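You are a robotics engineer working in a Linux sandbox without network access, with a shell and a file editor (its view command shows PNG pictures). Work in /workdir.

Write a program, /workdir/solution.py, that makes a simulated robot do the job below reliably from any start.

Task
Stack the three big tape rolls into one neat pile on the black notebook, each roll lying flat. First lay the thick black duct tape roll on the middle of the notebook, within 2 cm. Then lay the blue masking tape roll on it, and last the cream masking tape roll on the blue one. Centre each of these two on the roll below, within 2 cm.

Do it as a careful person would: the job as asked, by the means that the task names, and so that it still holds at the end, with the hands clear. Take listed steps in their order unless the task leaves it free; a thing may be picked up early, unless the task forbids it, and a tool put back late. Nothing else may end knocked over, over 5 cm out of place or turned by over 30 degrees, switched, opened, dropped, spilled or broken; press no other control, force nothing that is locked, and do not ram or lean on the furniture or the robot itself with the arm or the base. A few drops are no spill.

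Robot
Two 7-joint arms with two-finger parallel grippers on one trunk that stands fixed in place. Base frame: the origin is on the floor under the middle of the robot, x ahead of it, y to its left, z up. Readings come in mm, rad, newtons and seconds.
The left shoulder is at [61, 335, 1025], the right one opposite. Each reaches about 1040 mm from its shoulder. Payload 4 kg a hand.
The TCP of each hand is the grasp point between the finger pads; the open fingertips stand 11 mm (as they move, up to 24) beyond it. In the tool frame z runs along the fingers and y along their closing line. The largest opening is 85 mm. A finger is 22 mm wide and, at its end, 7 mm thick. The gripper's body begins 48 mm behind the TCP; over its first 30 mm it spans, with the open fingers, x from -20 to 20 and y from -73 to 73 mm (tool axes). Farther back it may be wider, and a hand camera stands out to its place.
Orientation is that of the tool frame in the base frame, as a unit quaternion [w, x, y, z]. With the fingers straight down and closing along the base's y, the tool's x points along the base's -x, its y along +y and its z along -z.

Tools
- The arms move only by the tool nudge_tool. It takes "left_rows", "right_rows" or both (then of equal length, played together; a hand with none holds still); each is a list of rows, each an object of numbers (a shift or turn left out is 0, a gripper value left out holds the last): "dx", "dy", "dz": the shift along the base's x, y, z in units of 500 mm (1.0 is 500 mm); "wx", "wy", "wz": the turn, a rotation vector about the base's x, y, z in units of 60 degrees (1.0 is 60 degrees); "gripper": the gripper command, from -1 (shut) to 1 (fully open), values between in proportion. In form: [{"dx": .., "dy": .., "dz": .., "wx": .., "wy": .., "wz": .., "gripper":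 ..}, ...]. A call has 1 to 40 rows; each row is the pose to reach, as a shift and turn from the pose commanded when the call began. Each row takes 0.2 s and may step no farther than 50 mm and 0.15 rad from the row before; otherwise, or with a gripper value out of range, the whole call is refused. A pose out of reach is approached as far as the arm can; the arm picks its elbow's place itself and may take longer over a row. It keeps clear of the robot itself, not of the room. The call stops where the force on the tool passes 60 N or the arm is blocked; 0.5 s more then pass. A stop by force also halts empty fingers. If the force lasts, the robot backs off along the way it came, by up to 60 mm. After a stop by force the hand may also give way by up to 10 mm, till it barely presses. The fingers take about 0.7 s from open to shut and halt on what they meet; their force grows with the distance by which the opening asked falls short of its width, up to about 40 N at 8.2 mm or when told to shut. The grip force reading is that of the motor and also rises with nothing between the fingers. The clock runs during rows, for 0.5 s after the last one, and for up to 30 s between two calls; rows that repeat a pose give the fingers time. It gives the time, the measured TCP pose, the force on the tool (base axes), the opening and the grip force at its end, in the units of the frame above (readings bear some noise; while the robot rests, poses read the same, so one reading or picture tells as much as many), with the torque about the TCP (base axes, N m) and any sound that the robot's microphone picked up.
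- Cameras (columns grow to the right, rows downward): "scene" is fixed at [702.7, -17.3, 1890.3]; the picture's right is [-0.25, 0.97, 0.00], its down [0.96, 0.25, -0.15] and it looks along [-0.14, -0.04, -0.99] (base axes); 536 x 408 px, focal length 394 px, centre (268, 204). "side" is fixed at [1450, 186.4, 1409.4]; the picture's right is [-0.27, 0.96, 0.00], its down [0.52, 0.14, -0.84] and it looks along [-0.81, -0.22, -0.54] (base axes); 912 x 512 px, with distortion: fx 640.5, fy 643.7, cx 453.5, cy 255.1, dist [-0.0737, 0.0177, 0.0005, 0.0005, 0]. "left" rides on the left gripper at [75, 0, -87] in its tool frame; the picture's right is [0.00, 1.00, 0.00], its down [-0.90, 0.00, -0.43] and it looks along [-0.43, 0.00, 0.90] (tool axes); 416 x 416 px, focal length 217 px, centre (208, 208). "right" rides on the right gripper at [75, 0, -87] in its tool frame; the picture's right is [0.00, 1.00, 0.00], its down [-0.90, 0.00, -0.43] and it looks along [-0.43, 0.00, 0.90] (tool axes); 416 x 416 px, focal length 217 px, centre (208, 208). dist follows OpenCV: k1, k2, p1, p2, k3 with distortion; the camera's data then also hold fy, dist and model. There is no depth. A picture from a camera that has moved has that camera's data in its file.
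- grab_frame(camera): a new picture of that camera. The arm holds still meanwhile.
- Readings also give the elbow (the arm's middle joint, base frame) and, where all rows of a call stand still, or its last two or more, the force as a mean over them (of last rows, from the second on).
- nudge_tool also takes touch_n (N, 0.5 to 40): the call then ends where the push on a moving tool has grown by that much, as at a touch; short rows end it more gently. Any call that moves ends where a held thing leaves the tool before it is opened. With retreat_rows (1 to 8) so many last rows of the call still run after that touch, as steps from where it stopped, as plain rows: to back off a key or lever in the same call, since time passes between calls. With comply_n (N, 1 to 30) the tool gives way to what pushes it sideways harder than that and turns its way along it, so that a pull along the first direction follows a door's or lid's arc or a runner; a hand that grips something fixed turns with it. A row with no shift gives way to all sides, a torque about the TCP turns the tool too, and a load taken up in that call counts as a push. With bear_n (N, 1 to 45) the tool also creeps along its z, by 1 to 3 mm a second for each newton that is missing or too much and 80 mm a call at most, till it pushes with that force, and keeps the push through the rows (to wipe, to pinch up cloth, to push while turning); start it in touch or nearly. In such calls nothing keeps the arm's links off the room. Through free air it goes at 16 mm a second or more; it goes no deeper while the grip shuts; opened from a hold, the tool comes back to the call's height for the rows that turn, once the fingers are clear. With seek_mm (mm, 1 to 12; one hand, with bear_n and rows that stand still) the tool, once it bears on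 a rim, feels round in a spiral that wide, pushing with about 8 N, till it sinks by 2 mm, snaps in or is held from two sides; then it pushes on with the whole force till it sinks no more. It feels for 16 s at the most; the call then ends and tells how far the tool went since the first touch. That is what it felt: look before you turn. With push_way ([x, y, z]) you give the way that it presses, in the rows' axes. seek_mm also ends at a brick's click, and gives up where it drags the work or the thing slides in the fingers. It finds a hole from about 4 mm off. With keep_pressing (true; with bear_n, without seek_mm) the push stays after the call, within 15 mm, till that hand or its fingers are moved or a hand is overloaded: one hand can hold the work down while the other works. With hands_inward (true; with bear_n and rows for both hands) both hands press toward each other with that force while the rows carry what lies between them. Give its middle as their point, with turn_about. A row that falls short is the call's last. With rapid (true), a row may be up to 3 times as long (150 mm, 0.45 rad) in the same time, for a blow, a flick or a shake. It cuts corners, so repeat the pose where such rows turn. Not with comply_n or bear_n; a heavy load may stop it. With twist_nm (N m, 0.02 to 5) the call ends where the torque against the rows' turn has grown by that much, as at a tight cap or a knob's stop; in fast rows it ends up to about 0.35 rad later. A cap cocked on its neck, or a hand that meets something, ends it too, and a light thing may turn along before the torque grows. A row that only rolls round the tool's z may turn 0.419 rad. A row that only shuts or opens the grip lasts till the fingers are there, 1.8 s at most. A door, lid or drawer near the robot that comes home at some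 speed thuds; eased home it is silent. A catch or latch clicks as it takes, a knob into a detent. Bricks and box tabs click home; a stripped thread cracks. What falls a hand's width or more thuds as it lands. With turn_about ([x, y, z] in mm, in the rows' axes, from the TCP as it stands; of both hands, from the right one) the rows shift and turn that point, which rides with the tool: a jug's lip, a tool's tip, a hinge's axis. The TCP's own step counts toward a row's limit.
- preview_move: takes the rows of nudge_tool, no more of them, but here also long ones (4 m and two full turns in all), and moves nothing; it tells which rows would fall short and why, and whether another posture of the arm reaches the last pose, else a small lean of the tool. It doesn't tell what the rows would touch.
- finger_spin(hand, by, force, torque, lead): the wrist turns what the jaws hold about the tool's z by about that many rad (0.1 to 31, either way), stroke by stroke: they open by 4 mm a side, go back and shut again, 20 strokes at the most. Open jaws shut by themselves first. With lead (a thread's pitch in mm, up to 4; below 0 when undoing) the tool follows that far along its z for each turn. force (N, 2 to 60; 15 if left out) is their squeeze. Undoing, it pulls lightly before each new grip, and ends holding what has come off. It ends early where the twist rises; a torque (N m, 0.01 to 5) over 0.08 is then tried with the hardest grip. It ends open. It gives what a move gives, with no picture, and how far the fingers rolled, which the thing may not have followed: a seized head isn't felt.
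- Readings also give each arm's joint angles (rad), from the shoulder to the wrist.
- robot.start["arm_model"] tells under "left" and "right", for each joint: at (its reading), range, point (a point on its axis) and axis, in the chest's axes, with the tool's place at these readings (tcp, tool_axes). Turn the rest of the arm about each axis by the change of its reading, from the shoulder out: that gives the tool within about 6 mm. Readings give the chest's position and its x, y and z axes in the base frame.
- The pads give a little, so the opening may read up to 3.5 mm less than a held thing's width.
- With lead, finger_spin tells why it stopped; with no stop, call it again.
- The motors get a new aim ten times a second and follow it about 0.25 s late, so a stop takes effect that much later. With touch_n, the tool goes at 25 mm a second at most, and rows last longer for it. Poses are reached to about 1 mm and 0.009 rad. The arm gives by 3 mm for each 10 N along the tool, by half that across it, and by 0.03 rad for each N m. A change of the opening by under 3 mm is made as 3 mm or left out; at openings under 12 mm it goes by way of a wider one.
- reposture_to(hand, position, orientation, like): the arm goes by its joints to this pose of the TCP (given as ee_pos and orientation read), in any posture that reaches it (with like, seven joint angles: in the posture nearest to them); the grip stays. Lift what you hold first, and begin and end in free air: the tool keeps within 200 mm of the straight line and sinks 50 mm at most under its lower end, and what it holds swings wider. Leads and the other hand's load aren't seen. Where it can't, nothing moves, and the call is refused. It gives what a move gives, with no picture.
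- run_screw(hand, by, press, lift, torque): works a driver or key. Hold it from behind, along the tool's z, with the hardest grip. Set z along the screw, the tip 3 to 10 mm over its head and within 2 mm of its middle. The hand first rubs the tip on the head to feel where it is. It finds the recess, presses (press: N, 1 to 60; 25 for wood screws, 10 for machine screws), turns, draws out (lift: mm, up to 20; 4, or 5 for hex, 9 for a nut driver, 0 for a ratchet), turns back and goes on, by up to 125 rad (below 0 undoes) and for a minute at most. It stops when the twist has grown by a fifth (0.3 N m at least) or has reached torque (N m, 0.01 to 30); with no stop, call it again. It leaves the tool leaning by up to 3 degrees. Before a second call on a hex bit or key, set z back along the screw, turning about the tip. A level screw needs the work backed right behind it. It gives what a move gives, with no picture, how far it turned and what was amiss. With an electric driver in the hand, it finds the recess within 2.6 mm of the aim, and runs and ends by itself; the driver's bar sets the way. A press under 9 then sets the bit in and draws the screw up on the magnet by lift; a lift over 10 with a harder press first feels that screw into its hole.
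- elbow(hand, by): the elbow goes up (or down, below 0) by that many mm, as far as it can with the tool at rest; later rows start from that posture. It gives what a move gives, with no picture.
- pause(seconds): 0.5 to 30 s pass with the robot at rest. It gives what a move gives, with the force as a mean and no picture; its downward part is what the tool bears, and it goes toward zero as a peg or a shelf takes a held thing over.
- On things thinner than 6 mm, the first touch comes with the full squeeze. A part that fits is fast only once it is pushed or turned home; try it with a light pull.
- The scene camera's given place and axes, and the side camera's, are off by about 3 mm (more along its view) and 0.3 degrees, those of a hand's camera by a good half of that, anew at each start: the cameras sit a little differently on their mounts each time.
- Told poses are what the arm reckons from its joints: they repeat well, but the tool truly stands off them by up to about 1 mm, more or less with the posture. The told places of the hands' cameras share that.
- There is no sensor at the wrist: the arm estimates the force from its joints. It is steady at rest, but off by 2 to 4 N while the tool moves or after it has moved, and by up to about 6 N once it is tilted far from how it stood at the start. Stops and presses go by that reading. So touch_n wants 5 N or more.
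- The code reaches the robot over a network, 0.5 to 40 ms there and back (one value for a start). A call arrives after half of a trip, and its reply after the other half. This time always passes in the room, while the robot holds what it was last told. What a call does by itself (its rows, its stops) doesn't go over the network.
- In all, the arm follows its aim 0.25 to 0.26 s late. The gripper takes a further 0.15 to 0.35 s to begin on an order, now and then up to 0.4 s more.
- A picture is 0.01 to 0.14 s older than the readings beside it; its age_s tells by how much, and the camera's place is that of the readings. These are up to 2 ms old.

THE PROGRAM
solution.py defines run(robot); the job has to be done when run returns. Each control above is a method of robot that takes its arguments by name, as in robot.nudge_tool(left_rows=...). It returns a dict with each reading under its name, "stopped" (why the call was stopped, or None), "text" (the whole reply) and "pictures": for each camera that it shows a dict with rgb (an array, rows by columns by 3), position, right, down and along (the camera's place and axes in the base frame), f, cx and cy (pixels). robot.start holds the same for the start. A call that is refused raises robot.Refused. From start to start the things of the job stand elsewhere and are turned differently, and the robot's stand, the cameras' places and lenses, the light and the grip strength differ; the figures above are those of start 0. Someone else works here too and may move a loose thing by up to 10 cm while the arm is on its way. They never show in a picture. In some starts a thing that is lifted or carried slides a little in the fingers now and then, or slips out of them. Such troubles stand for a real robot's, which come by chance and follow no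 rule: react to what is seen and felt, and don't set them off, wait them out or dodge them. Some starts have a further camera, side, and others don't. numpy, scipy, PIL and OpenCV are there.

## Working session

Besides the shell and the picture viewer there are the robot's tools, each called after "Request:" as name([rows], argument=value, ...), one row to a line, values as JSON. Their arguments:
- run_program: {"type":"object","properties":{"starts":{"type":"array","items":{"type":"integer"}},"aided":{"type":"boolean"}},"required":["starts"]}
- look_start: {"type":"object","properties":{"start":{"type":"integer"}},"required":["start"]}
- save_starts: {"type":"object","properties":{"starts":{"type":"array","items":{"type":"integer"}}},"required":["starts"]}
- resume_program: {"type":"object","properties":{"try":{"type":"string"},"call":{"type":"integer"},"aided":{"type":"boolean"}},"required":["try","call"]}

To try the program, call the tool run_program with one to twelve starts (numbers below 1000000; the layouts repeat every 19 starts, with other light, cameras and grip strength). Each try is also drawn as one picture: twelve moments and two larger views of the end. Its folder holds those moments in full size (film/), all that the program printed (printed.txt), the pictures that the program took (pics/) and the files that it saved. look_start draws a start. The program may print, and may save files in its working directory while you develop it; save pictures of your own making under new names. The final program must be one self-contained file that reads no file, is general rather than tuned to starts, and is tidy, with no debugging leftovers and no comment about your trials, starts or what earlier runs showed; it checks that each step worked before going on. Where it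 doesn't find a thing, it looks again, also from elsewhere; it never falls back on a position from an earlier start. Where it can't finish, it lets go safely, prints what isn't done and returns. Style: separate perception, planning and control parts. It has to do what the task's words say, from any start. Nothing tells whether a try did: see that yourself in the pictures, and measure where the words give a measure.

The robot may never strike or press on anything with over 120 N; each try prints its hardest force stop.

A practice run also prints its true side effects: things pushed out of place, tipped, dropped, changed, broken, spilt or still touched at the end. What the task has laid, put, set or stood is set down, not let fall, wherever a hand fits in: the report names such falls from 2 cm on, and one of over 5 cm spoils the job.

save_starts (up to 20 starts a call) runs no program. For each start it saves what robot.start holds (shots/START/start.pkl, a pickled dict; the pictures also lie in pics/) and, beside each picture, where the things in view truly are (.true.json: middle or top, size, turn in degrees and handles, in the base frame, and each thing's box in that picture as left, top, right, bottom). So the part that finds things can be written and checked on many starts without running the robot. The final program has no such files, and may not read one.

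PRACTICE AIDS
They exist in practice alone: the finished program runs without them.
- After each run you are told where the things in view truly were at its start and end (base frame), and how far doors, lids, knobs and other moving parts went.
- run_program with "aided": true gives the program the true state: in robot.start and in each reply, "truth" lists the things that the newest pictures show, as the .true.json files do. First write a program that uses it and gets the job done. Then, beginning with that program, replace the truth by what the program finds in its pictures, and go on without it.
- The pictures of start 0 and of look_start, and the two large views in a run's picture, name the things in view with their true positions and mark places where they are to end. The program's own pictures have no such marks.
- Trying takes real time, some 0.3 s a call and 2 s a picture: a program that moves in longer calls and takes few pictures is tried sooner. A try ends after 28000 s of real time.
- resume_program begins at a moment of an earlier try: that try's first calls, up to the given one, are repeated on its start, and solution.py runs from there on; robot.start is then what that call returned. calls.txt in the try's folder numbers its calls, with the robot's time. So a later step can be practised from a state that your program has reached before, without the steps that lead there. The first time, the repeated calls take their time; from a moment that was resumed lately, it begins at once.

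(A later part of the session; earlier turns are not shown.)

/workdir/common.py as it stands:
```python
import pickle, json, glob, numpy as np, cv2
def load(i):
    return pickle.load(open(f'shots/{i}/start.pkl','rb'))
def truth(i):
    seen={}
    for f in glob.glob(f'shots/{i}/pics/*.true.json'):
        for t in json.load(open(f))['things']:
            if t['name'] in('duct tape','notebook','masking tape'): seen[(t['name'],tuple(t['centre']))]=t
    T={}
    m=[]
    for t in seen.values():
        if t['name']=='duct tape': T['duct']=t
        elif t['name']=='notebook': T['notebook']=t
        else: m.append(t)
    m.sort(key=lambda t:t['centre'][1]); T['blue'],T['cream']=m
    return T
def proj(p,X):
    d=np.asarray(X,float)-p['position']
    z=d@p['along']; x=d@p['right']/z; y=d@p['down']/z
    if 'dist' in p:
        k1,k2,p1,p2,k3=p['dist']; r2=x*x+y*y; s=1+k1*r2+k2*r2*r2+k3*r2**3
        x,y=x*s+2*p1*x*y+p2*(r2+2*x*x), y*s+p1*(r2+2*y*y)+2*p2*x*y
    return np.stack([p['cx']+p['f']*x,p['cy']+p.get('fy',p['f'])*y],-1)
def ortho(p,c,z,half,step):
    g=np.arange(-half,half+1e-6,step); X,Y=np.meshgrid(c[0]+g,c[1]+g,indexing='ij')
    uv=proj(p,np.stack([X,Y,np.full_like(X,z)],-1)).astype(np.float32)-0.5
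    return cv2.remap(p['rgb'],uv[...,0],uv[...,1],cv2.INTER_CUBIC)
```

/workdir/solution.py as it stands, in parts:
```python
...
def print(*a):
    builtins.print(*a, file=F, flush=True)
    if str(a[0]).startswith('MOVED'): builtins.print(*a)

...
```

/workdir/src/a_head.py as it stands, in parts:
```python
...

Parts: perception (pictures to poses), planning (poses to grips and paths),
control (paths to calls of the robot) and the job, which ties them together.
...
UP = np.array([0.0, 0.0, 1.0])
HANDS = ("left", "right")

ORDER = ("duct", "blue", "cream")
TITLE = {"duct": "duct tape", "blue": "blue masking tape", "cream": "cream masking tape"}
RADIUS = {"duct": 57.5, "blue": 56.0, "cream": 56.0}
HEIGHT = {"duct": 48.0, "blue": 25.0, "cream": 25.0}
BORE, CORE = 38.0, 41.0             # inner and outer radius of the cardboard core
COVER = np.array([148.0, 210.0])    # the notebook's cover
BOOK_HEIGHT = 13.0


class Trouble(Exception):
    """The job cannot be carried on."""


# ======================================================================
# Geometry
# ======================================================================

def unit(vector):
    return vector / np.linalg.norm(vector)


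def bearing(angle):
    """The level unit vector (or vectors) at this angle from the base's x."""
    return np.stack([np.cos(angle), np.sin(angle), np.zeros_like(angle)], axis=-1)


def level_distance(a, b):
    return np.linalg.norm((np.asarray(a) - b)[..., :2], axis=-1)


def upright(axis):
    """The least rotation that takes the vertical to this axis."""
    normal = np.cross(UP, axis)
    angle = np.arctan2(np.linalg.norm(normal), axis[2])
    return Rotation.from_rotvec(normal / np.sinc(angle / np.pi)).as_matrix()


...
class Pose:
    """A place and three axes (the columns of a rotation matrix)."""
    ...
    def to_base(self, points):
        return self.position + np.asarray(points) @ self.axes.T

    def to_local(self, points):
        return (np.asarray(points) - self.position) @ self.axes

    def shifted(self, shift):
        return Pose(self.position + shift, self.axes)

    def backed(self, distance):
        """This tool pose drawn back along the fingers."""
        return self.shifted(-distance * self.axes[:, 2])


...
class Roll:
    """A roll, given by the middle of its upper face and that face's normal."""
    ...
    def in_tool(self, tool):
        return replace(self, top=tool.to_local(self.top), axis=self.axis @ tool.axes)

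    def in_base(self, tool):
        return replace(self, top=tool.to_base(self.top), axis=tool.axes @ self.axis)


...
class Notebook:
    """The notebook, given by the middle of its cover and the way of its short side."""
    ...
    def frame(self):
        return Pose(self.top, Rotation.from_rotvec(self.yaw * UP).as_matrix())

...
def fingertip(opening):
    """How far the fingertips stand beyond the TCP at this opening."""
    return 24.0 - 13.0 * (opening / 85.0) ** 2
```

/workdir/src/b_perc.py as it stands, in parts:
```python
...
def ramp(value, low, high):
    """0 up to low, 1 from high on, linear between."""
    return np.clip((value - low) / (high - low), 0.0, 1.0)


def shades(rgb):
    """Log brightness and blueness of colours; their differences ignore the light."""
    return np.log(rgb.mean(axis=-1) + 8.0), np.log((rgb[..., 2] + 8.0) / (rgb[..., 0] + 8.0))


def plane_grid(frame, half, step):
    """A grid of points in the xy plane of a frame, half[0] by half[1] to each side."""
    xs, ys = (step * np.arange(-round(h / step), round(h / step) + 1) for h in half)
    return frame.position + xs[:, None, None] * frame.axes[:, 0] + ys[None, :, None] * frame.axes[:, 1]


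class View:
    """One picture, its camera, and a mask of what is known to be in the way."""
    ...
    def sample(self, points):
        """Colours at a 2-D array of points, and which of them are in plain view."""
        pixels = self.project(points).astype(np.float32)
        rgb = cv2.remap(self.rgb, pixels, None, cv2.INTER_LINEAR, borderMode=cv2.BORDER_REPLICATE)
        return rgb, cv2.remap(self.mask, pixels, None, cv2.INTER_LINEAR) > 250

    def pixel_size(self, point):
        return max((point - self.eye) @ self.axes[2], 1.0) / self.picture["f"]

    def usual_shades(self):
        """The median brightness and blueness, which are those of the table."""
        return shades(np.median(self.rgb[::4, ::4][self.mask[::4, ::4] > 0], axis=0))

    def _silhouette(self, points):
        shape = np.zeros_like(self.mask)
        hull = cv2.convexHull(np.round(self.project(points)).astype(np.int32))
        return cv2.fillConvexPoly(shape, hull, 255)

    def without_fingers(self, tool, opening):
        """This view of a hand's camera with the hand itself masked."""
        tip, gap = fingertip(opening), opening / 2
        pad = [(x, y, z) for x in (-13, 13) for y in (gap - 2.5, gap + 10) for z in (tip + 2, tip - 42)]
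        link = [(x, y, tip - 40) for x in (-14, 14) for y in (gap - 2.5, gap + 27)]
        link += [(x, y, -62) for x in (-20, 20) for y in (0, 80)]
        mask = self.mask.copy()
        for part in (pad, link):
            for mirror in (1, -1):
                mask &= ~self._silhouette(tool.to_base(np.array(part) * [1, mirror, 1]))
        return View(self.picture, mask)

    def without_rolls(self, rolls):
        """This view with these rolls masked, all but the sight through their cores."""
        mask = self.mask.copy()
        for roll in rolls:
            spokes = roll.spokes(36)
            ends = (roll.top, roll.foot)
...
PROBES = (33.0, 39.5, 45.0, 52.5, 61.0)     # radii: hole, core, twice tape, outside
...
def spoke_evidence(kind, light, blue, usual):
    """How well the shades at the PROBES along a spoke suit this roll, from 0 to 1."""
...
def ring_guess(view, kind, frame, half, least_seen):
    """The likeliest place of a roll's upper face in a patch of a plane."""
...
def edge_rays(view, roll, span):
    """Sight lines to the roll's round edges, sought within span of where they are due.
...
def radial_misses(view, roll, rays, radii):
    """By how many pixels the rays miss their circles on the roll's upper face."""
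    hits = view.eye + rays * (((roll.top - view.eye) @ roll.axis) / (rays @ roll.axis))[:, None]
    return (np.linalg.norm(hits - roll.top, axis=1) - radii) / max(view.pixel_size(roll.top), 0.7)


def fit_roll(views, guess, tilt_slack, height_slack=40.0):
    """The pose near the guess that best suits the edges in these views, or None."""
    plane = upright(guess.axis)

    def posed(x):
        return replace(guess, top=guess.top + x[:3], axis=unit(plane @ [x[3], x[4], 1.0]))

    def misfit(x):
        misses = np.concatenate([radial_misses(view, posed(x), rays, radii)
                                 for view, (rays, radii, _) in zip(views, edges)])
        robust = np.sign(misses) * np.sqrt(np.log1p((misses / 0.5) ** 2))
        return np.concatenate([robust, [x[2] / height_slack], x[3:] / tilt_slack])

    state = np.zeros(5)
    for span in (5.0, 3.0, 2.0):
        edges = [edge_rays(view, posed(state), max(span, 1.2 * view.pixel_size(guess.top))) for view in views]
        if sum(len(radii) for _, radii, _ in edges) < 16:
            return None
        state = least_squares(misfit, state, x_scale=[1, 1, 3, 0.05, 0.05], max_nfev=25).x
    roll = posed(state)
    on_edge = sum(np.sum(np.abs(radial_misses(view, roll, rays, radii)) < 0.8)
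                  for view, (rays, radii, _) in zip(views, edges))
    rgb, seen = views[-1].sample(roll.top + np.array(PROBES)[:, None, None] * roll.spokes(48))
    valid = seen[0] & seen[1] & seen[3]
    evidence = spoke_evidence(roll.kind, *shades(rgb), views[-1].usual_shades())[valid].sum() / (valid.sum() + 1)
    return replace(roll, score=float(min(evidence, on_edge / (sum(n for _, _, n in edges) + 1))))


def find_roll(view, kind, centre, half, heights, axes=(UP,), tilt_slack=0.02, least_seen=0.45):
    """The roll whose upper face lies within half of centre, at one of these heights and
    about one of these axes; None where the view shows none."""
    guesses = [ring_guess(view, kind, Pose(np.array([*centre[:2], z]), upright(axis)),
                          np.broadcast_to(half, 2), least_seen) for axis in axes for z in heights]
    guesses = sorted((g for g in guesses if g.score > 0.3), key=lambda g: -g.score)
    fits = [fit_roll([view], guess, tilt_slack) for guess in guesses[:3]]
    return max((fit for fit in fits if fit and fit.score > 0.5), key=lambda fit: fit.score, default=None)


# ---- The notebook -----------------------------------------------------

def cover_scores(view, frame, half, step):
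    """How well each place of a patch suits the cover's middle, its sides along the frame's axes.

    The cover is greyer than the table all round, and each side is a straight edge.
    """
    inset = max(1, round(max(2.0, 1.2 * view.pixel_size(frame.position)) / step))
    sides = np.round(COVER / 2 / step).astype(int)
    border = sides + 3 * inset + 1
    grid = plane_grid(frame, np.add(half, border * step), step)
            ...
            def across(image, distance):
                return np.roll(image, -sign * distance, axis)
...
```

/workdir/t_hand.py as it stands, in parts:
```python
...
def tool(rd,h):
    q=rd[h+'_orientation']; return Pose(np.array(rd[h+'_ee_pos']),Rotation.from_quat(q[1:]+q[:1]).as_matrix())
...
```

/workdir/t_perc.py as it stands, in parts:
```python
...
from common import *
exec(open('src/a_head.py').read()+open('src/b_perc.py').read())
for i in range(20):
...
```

```bash
cd /workdir; python3 - <<'E'
s=open('src/b_perc.py').read()
s=s.replace('''    def _silhouette(self, points):''','''    def share_seen(self, points):
        return float(self.sample(points[None])[1].mean())

    def raised(self, rise):
        """This view with its camera taken to stand higher by so much."""
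        return View({**self.picture, "position": self.eye + rise * UP}, self.mask)

    def _silhouette(self, points):''')
s=s.replace('''        return View(self.picture, mask)


# ---- Rolls''','''        return View(self.picture, mask)

    def without_notebook(self, book):
        return View(self.picture, self.mask & ~self._silhouette(book.top + 1.15 * (book.outline() - book.top)))


# ---- Rolls''')
a=s.index('def find_roll('); b=s.index('# ---- The notebook')
s=s[:a]+'''def wall_on_due_side(view, roll):
    """Whether the core's brown inner wall shows on the side where this pose puts it."""
    spokes = roll.spokes(48)
    rgb, seen = view.sample((roll.top + (BORE - 4) * spokes)[None])
    facing, blue = (spokes @ (roll.top - view.eye))[seen[0]], shades(rgb[seen])[1]
    return np.sum((facing - facing.mean()) * blue) < 0


def other_tilt(view, roll):
    """The second pose in which a circle looks the same."""
    sight = unit(roll.top - view.eye)
    return replace(roll, axis=2 * (roll.axis @ sight) * sight - roll.axis)


def height_ladder(view, low, high):
    """Heights from low up to high, so close that a roll's size in the picture hardly differs."""
    depths = np.maximum(view.eye[2] - np.array([low, high]), 70.0)
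    return view.eye[2] - np.geomspace(*depths, 1 + int(np.ceil(np.log(depths[0] / depths[1]) / 0.07)))


def find_roll(view, kind, centre, half, planes, tilt_slack, least_seen=0.45):
    """The best match for a roll whose upper face lies within half of centre, about in one of
    these planes (height, normal); None where the view shows none."""
    guesses = [ring_guess(view, kind, Pose(np.array([*centre[:2], z]), upright(axis)),
                          np.broadcast_to(half, 2), least_seen) for z, axis in planes]
    guesses = sorted((g for g in guesses if g.score > 0.3), key=lambda g: -g.score)
    fits = [fit_roll(view, guess, tilt_slack) for guess in guesses[:3]]
    best = max((fit for fit in fits if fit), key=lambda fit: fit.score, default=None)
    if best and best.tilt > LEVEL and not wall_on_due_side(view, best):
        other = fit_roll(view, other_tilt(view, best), tilt_slack)
        if other and other.score > best.score - 0.1 and wall_on_due_side(view, other):
            best = other
    return best if best and best.score > 0.5 else None


def leaning_planes(kind, table):
    """Planes of the upper face of a roll that lies with one side on something else."""
    return [(table + RADIUS[kind] * np.sin(tilt) + HEIGHT[kind] * np.cos(tilt) + lift,
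             np.cos(tilt) * UP + np.sin(tilt) * way)
            for tilt in np.radians([18, 33, 46, 58]) for lift in (0.0, 15.0)
            for way in bearing(np.arange(12) * np.pi / 6)]


'''+s[b:]
a=s.index('def fit_roll('); b=s.index('def wall_on_due_side')
s=s[:a]+'''def fit_roll(view, guess, tilt_slack):
    """The pose near the guess that best suits the edges in the view, or None."""
    plane = upright(guess.axis)

    def posed(x):
        return replace(guess, top=guess.top + x[:3], axis=unit(plane @ [x[3], x[4], 1.0]))

    def misfit(x):
        misses = radial_misses(view, posed(x), rays, radii)
        robust = np.sign(misses) * np.sqrt(np.log1p((misses / 0.5) ** 2))
        return np.concatenate([robust, [x[2] / 40.0], x[3:] / tilt_slack])

    state = np.zeros(5)
    for span in (5.0, 3.0, 2.0):
        rays, radii, searched = edge_rays(view, posed(state), max(span, 1.2 * view.pixel_size(guess.top)))
        if len(radii) < 16:
            return None
        state = least_squares(misfit, state, x_scale=[1, 1, 3, 0.05, 0.05], max_nfev=25).x
    roll = posed(state)
    on_edge = np.sum(np.abs(radial_misses(view, roll, rays, radii)) < 0.8) / (searched + 1)
    rgb, seen = view.sample(roll.top + np.array(PROBES)[:, None, None] * roll.spokes(48))
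    evidence = spoke_evidence(roll.kind, *shades(rgb), view.usual_shades())[seen[0] & seen[1] & seen[3]]
    return replace(roll, score=float(min(on_edge, evidence.sum() / (len(evidence) + 1))))


'''+s[b:]
a=s.index('def cover_scores(')
s=s[:a]+'''def cover_scores(view, frame, radius, step):
    """How well each place of a patch suits the cover's middle, its sides along the frame's axes.

    The cover is greyer than the table all round, and each side is a straight edge.
    A side that is out of sight counts as weak evidence.
    """
    inset = max(1, round(max(2.0, 1.2 * view.pixel_size(frame.position)) / step))
    sides = np.round(COVER / 2 / step).astype(int)
    border = sides + 3 * inset + 1
    grid = plane_grid(frame, radius + border * step, step)
    rgb, seen = view.sample(grid)
    rows, columns = np.array(seen.shape) - 2 * border
    cover_blue = view.usual_shades()[1] + 0.15
    run, scores = round(16 / step) | 1, []
    for axis in (0, 1):
        light, blue = shades(cv2.blur(rgb, (run, inset | 1) if axis == 0 else (inset | 1, run)))
        length = (2 * sides[1 - axis] - run) | 1
        window = (length, 1) if axis == 0 else (1, length)
        for sign in (1, -1):
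            def outward(image, insets):
                return np.roll(image, -sign * insets * inset, axis)
            greyer = outward(blue, -2) - outward(blue, 2)
            sharp = np.abs(outward(light, -1) - outward(light, 1)) + 2 * (outward(blue, -1) - outward(blue, 1))
            grey = 1.0 - ramp(np.abs(outward(blue, -2) - cover_blue), 0.3, 0.45)
            valid = (outward(seen, -2) & outward(seen, 2)).astype(np.float32)
            evidence = valid * grey * (ramp(greyer, 0.0, 0.12) + np.tanh(np.maximum(sharp, 0) / 0.4)) / 2
            i, j = border + sign * sides * (np.arange(2) == axis)
            total, weight = (cv2.blur(image, window)[i:i + rows, j:j + columns] for image in (evidence, valid))
            scores.append((total + 0.03) / (weight + 0.12))
    score = 0.6 * np.mean(scores, axis=0) + 0.4 * np.min(scores, axis=0)
    return grid[border[0]:border[0] + rows, border[1]:border[1] + columns], score


def best_cover(view, centre, radius, yaws, step):
    best = Notebook(centre, 0.0)
    for yaw in yaws:
        grid, score = cover_scores(view, Notebook(centre, yaw).frame, radius, step)
        i, j = np.unravel_index(np.argmax(score), score.shape)
        if score[i, j] > best.score:
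            best = Notebook(grid[i, j], yaw, float(score[i, j]))
    return best


def find_notebook(view, centre, radius):
    """The notebook whose cover's middle lies within radius of centre, at its height; or None."""
    rough = best_cover(view, centre, radius, np.radians(np.arange(0, 180, 4)), 3.0)
    book = best_cover(view, rough.top, 8.0, rough.yaw + np.radians(np.arange(-3, 3.5)), 1.0)
    return book if book.score > 0.55 else None


def find_clutter(view, centre, half):
    """Places at the height of centre where something other than the bare table shows."""
    grid = plane_grid(Pose(centre, np.eye(3)), half, 5.0)
    rgb, seen = view.sample(grid)
    light, blue = shades(rgb)
    bare_light, bare_blue = shades(cv2.medianBlur(rgb.astype(np.uint8), 41).astype(np.float32))
    odd = seen & ((light - bare_light > 0.45) | (np.abs(blue - bare_blue) > 0.2))
    return grid[cv2.morphologyEx(odd.astype(np.uint8), cv2.MORPH_OPEN, np.ones((2, 2))) > 0]


# ---- What is known of the table ----------------------------------------

WORKSPACE = np.array([720.0, 0.0]), np.array([330.0, 820.0])    # middle and half extent
TABLE_RANGE = (520.0, 920.0)
SURE = 0.72             # a roll's score that rules out a chance match
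MOVED = 140.0           # how far from its last place a thing is sought in a close view


@dataclass
class World:
    """Where the things are believed to be."""
    table: float = None
    things: dict = field(default_factory=dict)      # name -> Roll or Notebook, not what is held
    doubted: set = field(default_factory=set)       # things to be looked for before they are used
    homes: list = field(default_factory=list)       # where things first lay: surely on the table
    clutter: np.ndarray = field(default_factory=lambda: np.zeros((0, 3)))

    def rolls(self):
        """The rolls, uppermost first."""
        return sorted((self.things[k] for k in ORDER if k in self.things), key=lambda r: -r.top[2])

    def covering(self, roll):
        """The rolls that lie over this one, wholly or in part."""
        return [other for other in self.rolls() if other.foot[2] > roll.foot[2] + 5
                and level_distance(other.foot, roll.top) < RADIUS[roll.kind] + RADIUS[other.kind] - 5]


class Tracker:
    """Keeps a World up to date from pictures."""

    def __init__(self):
        self.world = World()
        self.table_readings = {}

    def corrected(self, view, camera):
        """The view, freed of the error in height that this hand's camera has shown."""
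        return view.raised(self.world.table - self.table_readings.get(camera, self.world.table))

    def survey(self, view, names):
        """Seek these things in a wide view, note their rough places, and tell which were found."""
        world, (centre, half) = self.world, WORKSPACE
        low, high = TABLE_RANGE if world.table is None else (world.table, world.table + 90)
        rolls = {}
        for kind in (k for k in ORDER if k in names):
            planes = [(z, UP) for z in height_ladder(view, low + HEIGHT[kind], high + HEIGHT[kind])]
            rolls[kind] = find_roll(view, kind, centre, half, planes, 0.02)
        rolls = {kind: roll for kind, roll in rolls.items() if roll}
        if world.table is None:
            feet = [roll.foot[2] for roll in rolls.values() if roll.score > SURE]
            if not feet:
                return set()
            world.table = self.table_readings["wide"] = float(np.mean(feet))
        found = {kind: self._laid_down(view, roll) for kind, roll in rolls.items()}
        if BOOK in names:
            found[BOOK] = find_notebook(view.without_rolls(world.rolls()),
                                        np.array([*centre, world.table + BOOK_HEIGHT]), 0.7 * half[1])
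        found = {name: thing for name, thing in found.items() if thing}
        world.things.update(found)
        return set(found)

    def _laid_down(self, view, roll):
        """A distant roll's height is vague: one about as low as the table lies on it."""
        top = self.world.table + HEIGHT[roll.kind]
        if roll.top[2] > top + 30:
            return roll
        sight = roll.top - view.eye
        return replace(roll, top=view.eye + sight * (top - view.eye[2]) / sight[2], axis=UP)

    def map_clutter(self, view):
        world, (centre, half) = self.world, WORKSPACE
        rolls = [replace(roll, top=roll.top + shift) for roll in world.rolls()
                 for shift in 8 * bearing(np.arange(4) * np.pi / 2)]
        points = find_clutter(view.without_rolls(rolls).without_notebook(world.things[BOOK]),
                              np.array([*centre, world.table + 10]), half)
        for roll in world.rolls():
            points = points[level_distance(points, roll.top) > RADIUS[roll.kind]]
        world.clutter = points

    def read_table(self, camera, kind):
        """Take a first close look at a roll on the bare table as this camera's reading of its height.

        Each camera sits a little off; the mean of their readings is better than any one.
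        """
        world, roll = self.world, self.world.things[kind]
        if (camera not in self.table_readings and roll.tilt < LEVEL and abs(roll.foot[2] - world.table) < 22
                and world.things[BOOK].gap(roll.top) > RADIUS[kind] - 5 and not world.covering(roll)):
            self.table_readings[camera] = roll.foot[2]
            weights = [0.3 if name == "wide" else 1.0 for name in self.table_readings]
            world.table = float(np.average(list(self.table_readings.values()), weights=weights))
            return True
        return False

    def update(self, view):
        """Follow the things near a close view; tell which of them were seen."""
        world, seen = self.world, set()
        before = World(world.table, dict(world.things))
        for old in before.rolls():
            if level_distance(old.top, view.eye) > 2 * MOVED:
                continue
            carriers = [c for c in before.covering(old) if c.kind not in world.doubted and c.tilt < LEVEL
                        and level_distance(c.foot, old.top) < BORE
                        and abs(world.things[c.kind].top[2] - c.top[2]) < 6]
            roll = self._follow_roll(view, old, covered=bool(carriers))
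            if roll:
                seen.add(old.kind)
                world.doubted.discard(old.kind)
            elif carriers:
                shift = (world.things[carriers[-1].kind].top - carriers[-1].top) * [1, 1, 0]
                roll = replace(old, top=old.top + shift)
                world.doubted.discard(old.kind)
            elif view.share_seen(old.outline()) > 0.7:
                world.doubted.add(old.kind)
                continue
            world.things[old.kind] = roll or old
            view = view.without_rolls([roll or old])
        if BOOK in world.things and self._follow_notebook(view):
            seen.add(BOOK)
        return seen

    def _follow_roll(self, view, old, covered):
        """Seek a roll as it lay, then at any height, then leaning; a covered one only as it lay."""
        def seek(planes):
            roll = find_roll(view, old.kind, old.top, MOVED, planes, 0.1, 0.3 if covered else 0.45)
            enough = roll and view.share_seen(roll.outline()) > (0.25 if covered else 0.4)
            return roll if enough and roll.score > SURE else None

        roll = seek([(old.top[2], old.axis)])
        if not roll and not covered and view.share_seen(old.outline()) > 0.3:
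            lowest = self.world.table + HEIGHT[old.kind]
            roll = (seek([(z, UP) for z in height_ladder(view, lowest - 20, lowest + 90)])
                    or seek(leaning_planes(old.kind, self.world.table)))
        if roll and covered:
            return replace(old, top=np.array([*roll.top[:2], old.top[2]]))
        return replace(roll, axis=UP) if roll and roll.tilt < LEVEL else roll

    def _follow_notebook(self, view):
        world, old = self.world, self.world.things[BOOK]
        if level_distance(old.top, view.eye) > 2 * MOVED:
            return False
        book = find_notebook(view, np.array([*old.top[:2], world.table + BOOK_HEIGHT]), MOVED)
        if book:
            world.things[BOOK] = book
            world.doubted.discard(BOOK)
        elif view.share_seen(old.outline()) > 0.85:
            world.doubted.add(BOOK)
        return book is not None

    @staticmethod
    def find_held(view, expected):
        """The roll in the hand, sought about where it is due; or None."""
        guesses = [replace(expected, top=expected.top - sag * UP) for sag in (0.0, 8.0, 16.0)]
        roll = fit_roll(view, expected, 0.1)
        if not roll or roll.score < SURE:
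            planes = [(guess.top[2], unit(guess.axis + tilt * way)) for guess in guesses
                      for tilt in (0.15, 0.4) for way in bearing(np.arange(8) * np.pi / 4)]
            roll = find_roll(view, expected.kind, expected.top, 30.0, planes, 0.1, 0.3)
        return roll

'''
open('src/b_perc.py','w').write(s)
s=open('src/a_head.py').read()
s=s.replace('ORDER = ("duct", "blue", "cream")\nTITLE = {"duct": "duct tape", "blue": "blue masking tape", "cream": "cream masking tape"}','BOOK = "notebook"\nORDER = ("duct", "blue", "cream")\nBELOW = dict(zip(ORDER, (BOOK, *ORDER)))\nTITLE = {BOOK: "notebook", "duct": "duct tape", "blue": "blue masking tape", "cream": "cream masking tape"}')
s=s.replace('BOOK_HEIGHT = 13.0\n','BOOK_HEIGHT = 13.0\nLEVEL = np.radians(4.5)             # a smaller tilt is not told from lying flat\n')
open('src/a_head.py','w').write(s)
E
cat > src/c_plan.py <<'E'

# ======================================================================
# Planning
# ======================================================================

OPEN, ON_WALL = 47.0, 21.0      # finger openings: astride a roll's wall, and shut on it
CENTRED = 12.0                  # measured offset that is accepted; the task allows 20
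CLUTTER_HEIGHT = 38.0
TRAVEL_HEIGHT = 170.0           # of an empty hand's TCP over the table: clears the whole pile
LEANS = np.radians([25, 30, 35, 40, 45])
TURNS = np.radians(np.arange(-70, 71, 10))      # of the hand's heading from straight outward

# Outer points of the half-open hand and its camera, in the tool frame.
HAND_POINTS = np.array([(x, side * y, z) for side in (1, -1) for xs, y, z in (
    ((-11, 11), 11, 23), ((-11, 11), 31, 21), ((-12, 12), 33, 0), ((-14, 14), 50, -20),
    ((-20, 20), 70, -48), ((-35, 35), 73, -80), ((90,), 45, -72), ((-45,), 20, -120)) for x in xs], float)


def hand_axes(heading, lean):
    """Tool axes with the fingers leaning from straight down toward heading, the camera ahead."""
    ahead = bearing(heading)
    z = np.sin(lean) * ahead - np.cos(lean) * UP
    x = np.cos(lean) * ahead + np.sin(lean) * UP
    return np.column_stack([x, np.cross(z, x), z])


class Arm:
    """What one arm can reach, from the robot's own model of it."""

    def __init__(self, name, start):
        model = start["arm_model"][name]
        points = np.array(model["point"])
        chest = Pose(np.array(start["chest position"]), np.array(start["chest axes"]).T)
        self.name = name
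        self.shoulder = chest.to_base([*points[0, :2], points[1, 2]])
        self.hand_length = np.linalg.norm(model["tcp"] - points[5])
        self.span = np.linalg.norm(points[3] - points[1]) + np.linalg.norm(points[5] - points[3])
        self.roll_sense = np.sign(np.dot(model["axis"][6], model["tool_axes"][2]))

    def outward(self, point):
        return np.arctan2(point[1] - self.shoulder[1], point[0] - self.shoulder[0])

    def strain(self, *poses):
        """0 well within reach, growing toward its limits, infinite beyond them."""
        reaches = [np.linalg.norm(pose.backed(self.hand_length).position - self.shoulder) for pose in poses]
        if max(reaches) > self.span - 12 or min(reaches) < 0.39 * self.span:
            return np.inf
        return ramp(max(reaches), self.span - 55, self.span - 12)

    def rest_pose(self):
        side = np.sign(self.shoulder[1])
        return Pose(self.shoulder + [340.0, side * 210.0, -25.0], hand_axes(side * 0.4, LEANS[0]))

    def way_to_rest(self, pose, last_joint):
        """Two poses that lead to rest, rolling the way that takes the last joint to mid range."""
        rest = self.rest_pose()
        change = pose.axes.T @ rest.axes
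        turn = np.arctan2(change[1, 0] - change[0, 1], change[0, 0] + change[1, 1])
        turn = min(turn + 2 * np.pi * np.arange(-1, 2), key=lambda t: abs(last_joint + self.roll_sense * t))
        halfway = pose.axes @ Rotation.from_rotvec(turn / 2 * UP).as_matrix()
        return Pose((pose.position + rest.position) / 2, halfway), rest

    def view_pose(self, point, height):
        """A pose whose camera looks down on the point from about this height over it."""
        def pose(lean, setback):
            axes = hand_axes(self.outward(point), lean)
            return Pose(point - setback * bearing(self.outward(point)), axes).backed(height - 110)
        options = [(lean, setback) for lean in LEANS for setback in (20, 60, 100, -30, -80)]
        cost, best = min((self.strain(pose(*option)) + 0.1 * rank, option) for rank, option in enumerate(options))
        return pose(*best) if np.isfinite(cost) else None


@dataclass(frozen=True)
class Grasp:
    """A way to take a roll by its wall; side tells on which side of the fingers its middle is."""
    arm: Arm
    lean: float
    side: int
    heading: float

    def depth(self, kind):
        """How far the fingers' lowest corner goes down the wall."""
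        return min(HEIGHT[kind] - 4.5, 40 * np.cos(self.lean) - 3 * np.sin(self.lean) - 5)

    def pose(self, roll):
        tilt, depth = upright(roll.axis), self.depth(roll.kind)
        axes = tilt @ hand_axes(self.heading, self.lean)
        tip = (roll.top - (depth - 11 * np.sin(self.lean)) * roll.axis
               + depth * np.tan(self.lean) / 2 * (tilt @ bearing(self.heading))
               - self.side * (RADIUS[roll.kind] - 11) * axes[:, 1])
        return Pose(tip, axes).backed(fingertip(ON_WALL))

    def near_pose(self, roll):
        """The grasp, drawn back till the fingers are just over the roll."""
        return self.pose(roll).backed((self.depth(roll.kind) + 10) / np.cos(self.lean))


def drawn_clear(world, pose):
    """A pose at a roll, drawn back to where the camera has the whole roll in view."""
    short = world.table + TRAVEL_HEIGHT - pose.position[2]
    back = pose.backed(np.clip(short / max(-pose.axes[2, 2], 0.1), 130.0, 190.0))
    return back.shifted(max(0.0, world.table + TRAVEL_HEIGHT - back.position[2]) * UP)


def holding_pose(held, foot, heading, lean):
    """The tool pose that has the held roll (given in the tool frame) level, its foot at foot."""
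    axes = hand_axes(heading, lean)
    axis = axes @ held.axis
    if np.arccos(min(axis[2], 1.0)) > LEVEL / 2:
        axes = upright(axis).T @ axes
    return Pose(foot - axes @ held.foot, axes)


def obstacles(world, points, without=None):
    """For each thing on the table, its level distance from the points and the height of its top."""
    yield world.things[BOOK].gap(points), world.table + BOOK_HEIGHT
    for roll in world.rolls():
        if roll.kind != without:
            radius = RADIUS[roll.kind] + HEIGHT[roll.kind] / 2 * np.sin(roll.tilt)
            yield (level_distance(points, (roll.top + roll.foot) / 2) - radius,
                   roll.top[2] + RADIUS[roll.kind] * np.sin(roll.tilt))


def clutter_gap(world, points):
    near = world.clutter[level_distance(world.clutter, points.mean(axis=0)) < 150 + np.ptp(points, axis=0).max()]
    return level_distance(points[:, None], near).min(axis=1, initial=np.inf)


def crowding(world, pose, kind):
    """A cost for the hand coming close to anything but this roll on its way to the pose."""
    points = np.vstack([pose.backed(back).to_base(HAND_POINTS) for back in (0, 25, 50)])
    gap = min(gaps[points[:, 2] < top + 1].min(initial=np.inf) for gaps, top in obstacles(world, points, kind))
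    loose = clutter_gap(world, points)[points[:, 2] < world.table + CLUTTER_HEIGHT].min(initial=np.inf)
    return (1.5 * (1 - ramp(gap, 4, 25)) + 10 * (1 - ramp(gap, -10, 4)) + 2 * (1 - ramp(loose, 0, 15))
            + 2 * max(0.0, world.table + 1 - points[:, 2].min()))


def carry_height(world, kind, start, end):
    """The height at which a roll's foot clears everything between start and end."""
    points = np.linspace(start, end, 25)
    tops = [top + 12 for gaps, top in obstacles(world, points) if gaps.min() < RADIUS[kind] + 18]
    return max([world.table + CLUTTER_HEIGHT + 6, *tops])


def over_table(world, points):
    """Which points are surely over the table: among the things' first places, or just past them."""
    homes = np.array(world.homes)[:, :2]
    spread = [(-8.0, 0.0), (110.0, 0.0), (20.0, 60.0), (20.0, -60.0)]
    sides = ConvexHull(np.vstack([homes + shift for shift in spread])).equations
    return np.all(points[..., :2] @ sides[:, :2].T + sides[:, 2] <= 0, axis=-1)


def is_settled(world, kind):
    """Whether this roll and those under it lie flat and centred, each on what it should."""
    if kind == BOOK:
        return True
    roll, below = world.things.get(kind), world.things.get(BELOW[kind])
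    return bool(roll and below and roll.tilt < 1.5 * LEVEL and abs(roll.foot[2] - below.top[2]) < 9
                and level_distance(roll.foot, below.top) < CENTRED and is_settled(world, BELOW[kind]))


def in_the_way(world, kind):
    """The rolls that keep this one from being taken or laid on the pile, uppermost first."""
    goal = world.things[BELOW[kind]].top
    over = [roll.kind for roll in world.covering(world.things[kind])] if kind in world.things else []
    return [roll.kind for roll in world.rolls() if roll.kind != kind and not is_settled(world, roll.kind)
            and (roll.kind in over or level_distance(roll.top, goal) < RADIUS[roll.kind] + RADIUS[kind] + 8
                 and roll.top[2] + RADIUS[roll.kind] * np.sin(roll.tilt) > goal[2] - 5)]


def next_move(world):
    """The roll to move next and whether it goes on the pile (or else aside); None when done."""
    kind = next((kind for kind in ORDER if not is_settled(world, kind)), None)
    if kind is None:
        return None
    blockers = in_the_way(world, kind)
    if not blockers:
        return kind, True
    kind = blockers[0]
    while world.covering(world.things[kind]):
        kind = world.covering(world.things[kind])[0].kind
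    return kind, False


def grasp_options(world, arm, lean, side, roll):
    """(cost, grasp) for each heading with which the arm reaches this roll."""
    for turn in TURNS:
        grasp = Grasp(arm, lean, side, arm.outward(roll.top) + turn)
        pose = grasp.pose(roll)
        strain = arm.strain(pose, pose.shifted(70 * UP), drawn_clear(world, pose))
        if np.isfinite(strain):
            yield strain + turn ** 2 + crowding(world, pose, roll.kind), grasp


def cheapest(options):
    return min(options, key=lambda option: option[0], default=(np.inf, None))


def choose_grasp(world, arms, roll, goal):
    """The best grasp of the roll, and whether it also reaches the goal (the roll's foot there)."""
    options = []
    for arm in arms:
        for side in (1, -1):
            for lean in LEANS:
                cost, grasp = cheapest(grasp_options(world, arm, lean, side, roll))
                laying = 0.0
                if grasp and goal is not None:
                    laid = Roll(roll.kind, goal + HEIGHT[roll.kind] * UP)
                    laying = cheapest(grasp_options(world, arm, lean, side, laid))[0]
                options.append((cost + 2 * lean + min(laying, 8.0), (grasp, np.isfinite(laying))))
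    cost, choice = cheapest(options)
    if not np.isfinite(cost):
        raise Trouble(f"the {TITLE[roll.kind]} is out of reach")
    return choice


def choose_laying(world, grasp, held, foot, heading):
    """The tool pose, turned little from heading, that lays the held roll at foot; or None."""
    def options():
        for turn in TURNS:
            way = grasp.arm.outward(foot) + turn
            pose = holding_pose(held, foot, way, grasp.lean)
            strain = grasp.arm.strain(pose, pose.shifted(40 * UP), drawn_clear(world, pose))
            if np.isfinite(strain):
                yield strain + turn ** 2 + 0.5 * (way - heading) ** 2 + crowding(world, pose, held.kind), pose
    return cheapest(options())[1]


def choose_lookout(world, grasp, held, tool, view, target, rise):
    """A tool pose beside the target, over the table, from which the camera sees past the held roll.

    The view, taken at the pose tool, tells which part of the picture is free.
    """
    start, outline = tool.to_base(held.foot), target.outline()
    height = max(target.top[2] + 15, world.table + CLUTTER_HEIGHT + 15) + rise

    def options():
        for way in bearing(np.arange(24) * np.pi / 12):
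            foot = np.array([*(target.top + 145 * way)[:2], height])
            lowest = carry_height(world, held.kind, start, foot)
            foot[2] = max(height, carry_height(world, held.kind, foot, foot))
            cost = (level_distance(start, foot) / 400 + (lowest - world.table) / 50
                    + 5 * (not over_table(world, foot)))
            for turn in TURNS:
                pose = holding_pose(held, foot, grasp.arm.outward(foot) + turn, grasp.lean)
                strain = grasp.arm.strain(pose, pose.shifted((lowest - foot[2]) * UP))
                if np.isfinite(strain):
                    seen = view.share_seen(tool.to_base(pose.to_local(outline)))
                    yield cost + 0.5 * strain + 0.5 * turn ** 2 + 4 * (1 - seen), pose
    return cheapest(options())[1]


def choose_free_spot(world, arms, grasp, held, start):
    """A bare place near start for the held roll, if possible one from which it can reach the pile."""
    kind, pile = held.kind, world.things[BOOK].top
    spots = plane_grid(Pose(np.array([*WORKSPACE[0], world.table]), np.eye(3)), WORKSPACE[1], 30.0).reshape(-1, 3)
    spots = spots[over_table(world, spots)]
    gap = np.min([clutter_gap(world, spots), *(gaps for gaps, _ in obstacles(world, spots))], axis=0) - RADIUS[kind]
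    costs = level_distance(spots, start) / 150 + 3 * (1 - ramp(gap, 10, 50))
    spots = [spots[i] for i in np.argsort(costs) if gap[i] > 10]

    def reaches(arm, foot, lean):
        laid = Roll(kind, foot + HEIGHT[kind] * UP)
        return any(grasp_options(world, arm, lean, grasp.side, laid))

    spots = [spot for spot in spots if reaches(grasp.arm, spot, grasp.lean)]
    pilers = [(arm, lean) for arm in arms for lean in LEANS if reaches(arm, pile + 70 * UP, lean)]
    handy = (spot for spot in spots if any(reaches(arm, spot, lean) for arm, lean in pilers))
    return next(handy, spots[0] if spots else None)

E
cat > src/d_ctl.py <<'E'

# ======================================================================
# Control
# ======================================================================

FAST, CARRY, CREEP = 45.0, 28.0, 2.0    # mm for each row


class Hand:
    """Moves one hand and gives its readings and pictures."""

    def __init__(self, robot, name, readings):
        self.robot, self.name, self.readings = robot, name, readings
        self.aim = self.pose

    @property
    def pose(self):
        w, x, y, z = self.readings[f"{self.name}_orientation"]
        return Pose(np.array(self.readings[f"{self.name}_ee_pos"], float),
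                    Rotation.from_quat([x, y, z, w]).as_matrix())

    @property
    def opening(self):
        return self.readings[f"{self.name}_gripper_width"]

    @property
    def last_joint(self):
        return self.readings[f"{self.name}_joint angles"][6]

    def holds_wall(self):
        return 12.0 < self.opening < 34.0

    def view(self):
        return take_view(self.robot, self.name).without_fingers(self.pose, self.opening)

    def _nudge(self, rows, **options):
        reply = self.robot.nudge_tool(**{f"{self.name}_rows": rows}, **options)
        self.readings.update(reply)
        return reply["stopped"]

    def set_opening(self, opening):
        self._nudge([{"gripper": 2 * opening / 85.0 - 1}] * 3)

    def move(self, goal, step=FAST, touch=None):
        """Go straight to the goal, easing in and out; tell whether the hand got there unhindered."""
        start = self.aim
        shift = goal.position - start.position
        turn = Rotation.from_matrix(goal.axes @ start.axes.T).as_rotvec()
        count = int(np.ceil(1.25 * max(np.linalg.norm(shift) / step, np.linalg.norm(turn) / (0.003 * max(step, 20)), 1)))
        even = np.linspace(0, 1, count + 1)
        shares = (even + even ** 2 * (3 - 2 * even)) / 2
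        way = np.concatenate([shift / 500.0, turn / np.radians(60)])
        options = {"touch_n": touch} if touch else {}
        for first in range(0, count, 40):
            rows = [dict(zip(("dx", "dy", "dz", "wx", "wy", "wz"), map(float, (share - shares[first]) * way)))
                    for share in shares[first + 1:first + 41]]
            if self._nudge(rows, **options):
                self.aim = self.pose
                return False
        self.aim = goal
        return self.miss(goal) < 3.0

    def miss(self, goal):
        """How far the hand is from a pose, a turn counted at 100 mm from the TCP."""
        turn = Rotation.from_matrix(goal.axes @ self.pose.axes.T).magnitude()
        return max(np.linalg.norm(goal.position - self.pose.position), 100 * turn)

    def ease_off(self):
        """Stop pressing on what the hand has met."""
        if self.miss(self.aim) > 1.5:
            self.move(self.pose, CARRY)

    def go(self, goal, step=FAST):
        """Move through free air, with a second try if the hand ends off the goal."""
        loaded = self.holds_wall()
        for _ in range(2):
            if self.move(goal, step):
                return
            if loaded and not self.holds_wall():
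                return
            if self.miss(goal) > 12.0:
                self.aim = self.pose
        if self.miss(goal) > 12.0:
            raise Setback(f"the {self.name} hand fell short of a pose")

    def travel(self, goal, height):
        """Go to the goal without dipping under this height on the way across."""
        def lifted(pose):
            return pose.shifted(max(0.0, height - pose.position[2]) * UP)
        for pose in (lifted(self.aim), lifted(goal), goal):
            if self.miss(pose) > 3.0:
                self.go(pose)


def take_view(robot, camera):
    return View(robot.grab_frame(camera=camera)["pictures"][camera])

E
cat > src/e_job.py <<'E'

# ======================================================================
# The job
# ======================================================================

MAX_ROUNDS = 30


class Job:
    """Looks, makes the one move that the pile needs next, checks it, and so on."""

    def __init__(self, robot):
        self.robot = robot
        readings = dict(robot.start)
        self.hands = {name: Hand(robot, name, readings) for name in HANDS}
        self.arms = [Arm(name, robot.start) for name in HANDS]
        self.fixed_cameras = [name for name in ("scene", "side") if name in robot.start["pictures"]]
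        self.tracker = Tracker()
        self.world = self.tracker.world
        self.arm = None         # the arm that is out over the table; the other rests
        self.grasp = None       # how the roll in its hand was taken
        self.held = None        # that roll, in the tool frame

    @property
    def hand(self):
        return self.hands[self.arm.name]

    def do(self):
        self.get_ready()
        for _ in range(MAX_ROUNDS):
            try:
                if self.world.doubted:
                    self.look_for(next(n for n in (*reversed(ORDER), BOOK) if n in self.world.doubted))
                elif next_move(self.world):
                    self.transfer(*next_move(self.world))
                elif self.still_stands():
                    return
            except Setback as setback:
                print(f"Trying again: {setback}.")
                self.free_hand()
        raise Trouble("too many tries have failed")

    # ---- Arms ---------------------------------------------------------

    def get_ready(self):
        """Take both arms out of the cameras' way and find all four things."""
        for arm in self.arms:
            hand = self.hands[arm.name]
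            for pose in arm.way_to_rest(hand.pose, hand.last_joint):
                hand.go(pose)
            hand.set_opening(OPEN)
        missing = {BOOK, *ORDER}
        for view in self.wide_views():
            missing -= self.tracker.survey(view, missing)
            if not missing:
                break
        else:
            raise Trouble("not found: " + ", ".join(TITLE[name] for name in sorted(missing)))
        self.world.doubted = {BOOK} | {roll.kind for roll in self.world.rolls() if roll.score < SURE}
        for name in sorted(self.world.doubted):
            self.look_for(name)
        self.world.homes = [thing.top for thing in self.world.things.values()]

    def rest(self):
        if self.arm:
            self.hand.travel(self.arm.rest_pose(), self.travel_height())
            self.arm = None

    def travel_height(self):
        return self.arms[0].rest_pose().position[2] if self.world.table is None else self.world.table + TRAVEL_HEIGHT

    def bring(self, arm, pose):
        """Bring this arm's empty hand to a pose; the other one goes to rest first."""
        if arm is not self.arm:
            self.rest()
            self.arm = arm
        self.hand.travel(pose, self.travel_height())

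    # ---- Looking ------------------------------------------------------

    def wide_views(self):
        """Views of the whole table: the fixed cameras first, then the hands' from on high."""
        self.rest()
        for camera in self.fixed_cameras:
            yield take_view(self.robot, camera)
        for arm in self.arms:
            for heading in np.sign(arm.shoulder[1]) * np.array([0.35, -0.1, -0.55]):
                self.bring(arm, Pose(arm.shoulder + 600 * bearing(heading) - 15 * UP, hand_axes(heading, LEANS[1])))
                yield self.hand.view()

    def look(self):
        """Update the held roll and the things near the hand; give the view and what it showed."""
        view = self.tracker.corrected(self.hand.view(), self.arm.name)
        if self.held:
            roll = self.tracker.find_held(view, self.held.in_base(self.hand.pose))
            if not roll:
                raise Setback(f"the {TITLE[self.held.kind]} is not in the hand as it should be")
            self.held = roll.in_tool(self.hand.pose)
            view = view.without_rolls([roll])
        return view, self.tracker.update(view)

    def look_closely(self, name):
        """Look at the place where this thing is believed to be; tell whether it is there."""
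        point = np.array([*self.world.things[name].top[:2], self.world.table + 40])
        for arm in sorted(self.arms, key=lambda arm: level_distance(arm.shoulder, point) - 150 * (arm is self.arm)):
            pose = arm.view_pose(point, 280.0)
            if pose:
                self.bring(arm, pose)
                self.world.doubted.add(name)
                self.look()
                if name not in self.world.doubted:
                    return True
        return False

    def look_for(self, name):
        """Find a thing that is not where it was, or may not be."""
        if self.look_closely(name):
            return
        for view in self.wide_views():
            if self.tracker.survey(view, {name}) and self.look_closely(name):
                return
        raise Trouble(f"the {TITLE[name]} is not to be found")

    def still_stands(self):
        """With both hands clear, make sure that nothing has changed since the last close look."""
        self.rest()
        probe = Tracker()
        probe.world.table = self.world.table
        probe.survey(take_view(self.robot, "scene"), {ORDER[-1]})
        top = probe.world.things.get(ORDER[-1])
        if not top or level_distance(top.top, self.world.things[ORDER[-1]].top) > 25:
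            self.look_for(ORDER[-1])
            self.rest()
        return not self.world.doubted and next_move(self.world) is None

    # ---- Moving a roll ------------------------------------------------

    def transfer(self, kind, to_pile):
        goal = self.world.things[BELOW[kind]].top if to_pile else None
        grasp, direct = choose_grasp(self.world, self.arms, self.world.things[kind], goal)
        self.approach(grasp, kind, to_pile)
        view = self.pick(grasp, kind)
        if to_pile and direct:
            self.put_on_pile(view)
        else:
            self.put_aside()

    def approach(self, grasp, kind, to_pile):
        """Bring the open fingers just over the roll, watching that it stays where it was."""
        def check(planned, slack):
            roll = self.world.things[kind]
            if kind not in self.look()[1]:
                self.world.doubted.add(kind)
                raise Setback(f"the {TITLE[kind]} is not where it was")
            if self.tracker.read_table(self.arm.name, kind):
                self.look()
            roll = self.world.things[kind]
            if np.linalg.norm(roll.top - planned.top) > slack or roll.axis @ planned.axis < np.cos(2 * LEVEL):
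                raise Setback(f"the {TITLE[kind]} lies otherwise than planned")
            if self.world.doubted or next_move(self.world) != (kind, to_pile):
                raise Setback("the things on the table have changed")
            return roll

        roll = self.world.things[kind]
        self.bring(grasp.arm, drawn_clear(self.world, grasp.pose(roll)))
        roll = check(roll, 30.0)
        self.hand.go(grasp.near_pose(roll))
        check(roll, 6.0)

    def pick(self, grasp, kind):
        """Take the roll and lift it off; give the view of it in the hand."""
        hand, roll = self.hand, self.world.things[kind]
        pose = grasp.pose(roll)
        if not hand.move(pose, 5.0, touch=10):
            short = hand.miss(pose)
            if short > 7.0:
                raise Setback(f"the fingers met something over the {TITLE[kind]}")
            hand.go(pose.backed(short + 5.0))
        hand.set_opening(0.0)
        if not hand.holds_wall():
            self.world.doubted.add(kind)
            raise Setback(f"the fingers missed the {TITLE[kind]}")
        self.grasp, self.held = grasp, roll.in_tool(hand.pose)
        del self.world.things[kind]
        lowest = roll.foot[2] - RADIUS[kind] * np.sin(roll.tilt)
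        rise = max(carry_height(self.world, kind, roll.foot, roll.foot) - lowest, 15.0)
        self.carry(hand.aim.shifted(rise * UP))
        return self.look()[0]

    def carry(self, pose):
        self.hand.go(pose, CARRY)
        if not self.hand.holds_wall():
            raise Setback(f"the {TITLE[self.held.kind]} slipped out")

    def carry_across(self, pose):
        """Carry the roll to a pose: up if need be, across no higher than it must, then up or down."""
        start, end = (tool.to_base(self.held.foot) for tool in (self.hand.aim, pose))
        height = max(carry_height(self.world, self.held.kind, start, end), min(start[2], end[2]))
        if height > start[2] + 4:
            self.carry(self.hand.aim.shifted((height - start[2]) * UP))
        self.carry(pose.shifted((height - end[2]) * UP))
        if abs(height - end[2]) > 2:
            self.carry(pose)

    def laying_pose(self, foot):
        heading = np.arctan2(*self.hand.pose.axes[1::-1, 0])
        return choose_laying(self.world, self.grasp, self.held, foot, heading)

    def put_on_pile(self, view):
        """Sight the pile from beside it, move over it, look once more and lay the roll."""
        world, kind = self.world, self.held.kind
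        below = BELOW[kind]
        for attempt in range(4):
            lookout = choose_lookout(world, self.grasp, self.held, self.hand.pose, view,
                                     world.things[below], 25.0 * attempt)
            if not lookout:
                break
            self.carry_across(lookout)
            view, seen = self.look()
            if below not in seen and not self.confirm_from_afar(below):
                continue
            foot = world.things[below].top
            pose = self.laying_pose(foot)
            if not pose or not is_settled(world, below) or in_the_way(world, kind):
                break
            self.carry_across(pose.shifted(14 * UP))
            view, _ = self.look()
            if level_distance(world.things[below].top, foot) < 8 and self.lay(foot):
                return
        raise Setback(f"the {TITLE[kind]} cannot be laid on the {TITLE[below]} as things are")

    def confirm_from_afar(self, name):
        """Whether the scene camera sees this thing where it was; if elsewhere, that is noted."""
        old = self.world.things[name]
        if not self.tracker.survey(take_view(self.robot, "scene").without_rolls(
                [self.held.in_base(self.hand.pose)]), {name}):
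            return False
        new = self.world.things[name]
        if level_distance(new.top, old.top) < 18 and name not in self.world.doubted:
            self.world.things[name] = old
            return True
        self.world.things[name] = replace(new, top=np.array([*new.top[:2], old.top[2]]))
        self.world.doubted.add(name)
        return False

    def put_aside(self):
        start = self.hand.pose.to_base(self.held.foot)
        foot = choose_free_spot(self.world, self.arms, self.grasp, self.held, start)
        pose = None if foot is None else self.laying_pose(foot)
        if pose:
            self.carry_across(pose.shifted(14 * UP))
        if not (pose and self.lay(foot)):
            raise Setback(f"the {TITLE[self.held.kind]} could not be set aside")

    def lay(self, foot):
        """Lower the roll onto foot and let go; False, the roll still held, if it doesn't bear there."""
        hand = self.hand
        over = hand.aim.shifted((foot - hand.aim.to_base(self.held.foot)) * [1, 1, 0])
        if hand.miss(over) > 2.0:
            self.carry(over)
        gap = over.to_base(self.held.foot)[2] - foot[2]
        touched = not hand.move(over.shifted(-(gap + 8) * UP), CREEP, touch=6)
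        hand.ease_off()
        if hand.holds_wall():
            self.look()
            if not touched or hand.pose.to_base(self.held.foot)[2] > foot[2] + 7:
                self.carry(over)
                return False
        self.let_go()
        self.look()
        return True

    def let_go(self):
        """Open the fingers and draw them out along their own line."""
        hand = self.hand
        if self.held:
            roll = self.held.in_base(hand.pose)
            self.world.things[roll.kind] = roll
            self.world.doubted.add(roll.kind)
            self.held = None
        if abs(hand.opening - OPEN) > 4:
            hand.set_opening(OPEN)
        if hand.pose.position[2] < self.travel_height() - 5:
            hand.go(hand.aim.backed(50.0), CARRY)
            hand.go(drawn_clear(self.world, hand.aim.backed(-50.0)))

    def free_hand(self):
        """After a setback: set down what is still held, and get the hand open and clear."""
        if self.arm is None:
            return
        hand = self.hand
        if self.held and hand.holds_wall():
            try:
                self.put_aside()
                return
            except Setback:
                drop = hand.pose.position[2] - self.world.table
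                hand.move(hand.aim.shifted(-drop * UP), 2 * CREEP, touch=6)
                hand.ease_off()
        self.let_go()

    # ---- Giving up ----------------------------------------------------

    def give_up(self, reason):
        try:
            self.free_hand()
            self.rest()
        except (Trouble, self.robot.Refused) as trouble:
            print(f"The hand could not be taken to rest: {trouble}.")
        for kind in ORDER:
            if kind in self.world.doubted or not is_settled(self.world, kind):
                print(f"Not done: the {TITLE[kind]} is not known to lie centred on the {TITLE[BELOW[kind]]}.")
        print(f"Stopped because {reason}.")


def run(robot):
    job = Job(robot)
    try:
        job.do()
    except (Trouble, robot.Refused) as trouble:
        job.give_up(trouble)
    else:
        print("The three rolls are piled on the notebook.")
E
python3 - <<'E'
s=open('/workdir/src/a_head.py').read()
s=s.replace('''    """The job cannot be carried on."""
''','''    """The job cannot be carried on."""


class Setback(Trouble):
    """A step has failed, but can be planned anew."""
''')
open('/workdir/src/a_head.py','w').write(s)
E
cat > src/z_dev.py <<'E'


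# ---- development wrapper (not part of the final program) ----
import pickle as _pk, time as _tm
_run = run
class _Spy:
    def __init__(s, r):
        s._r = r; s.start = r.start; s.Refused = r.Refused; s.log = []; s.f = open('detail.txt', 'w'); s.read = dict(r.start); s.n = 0
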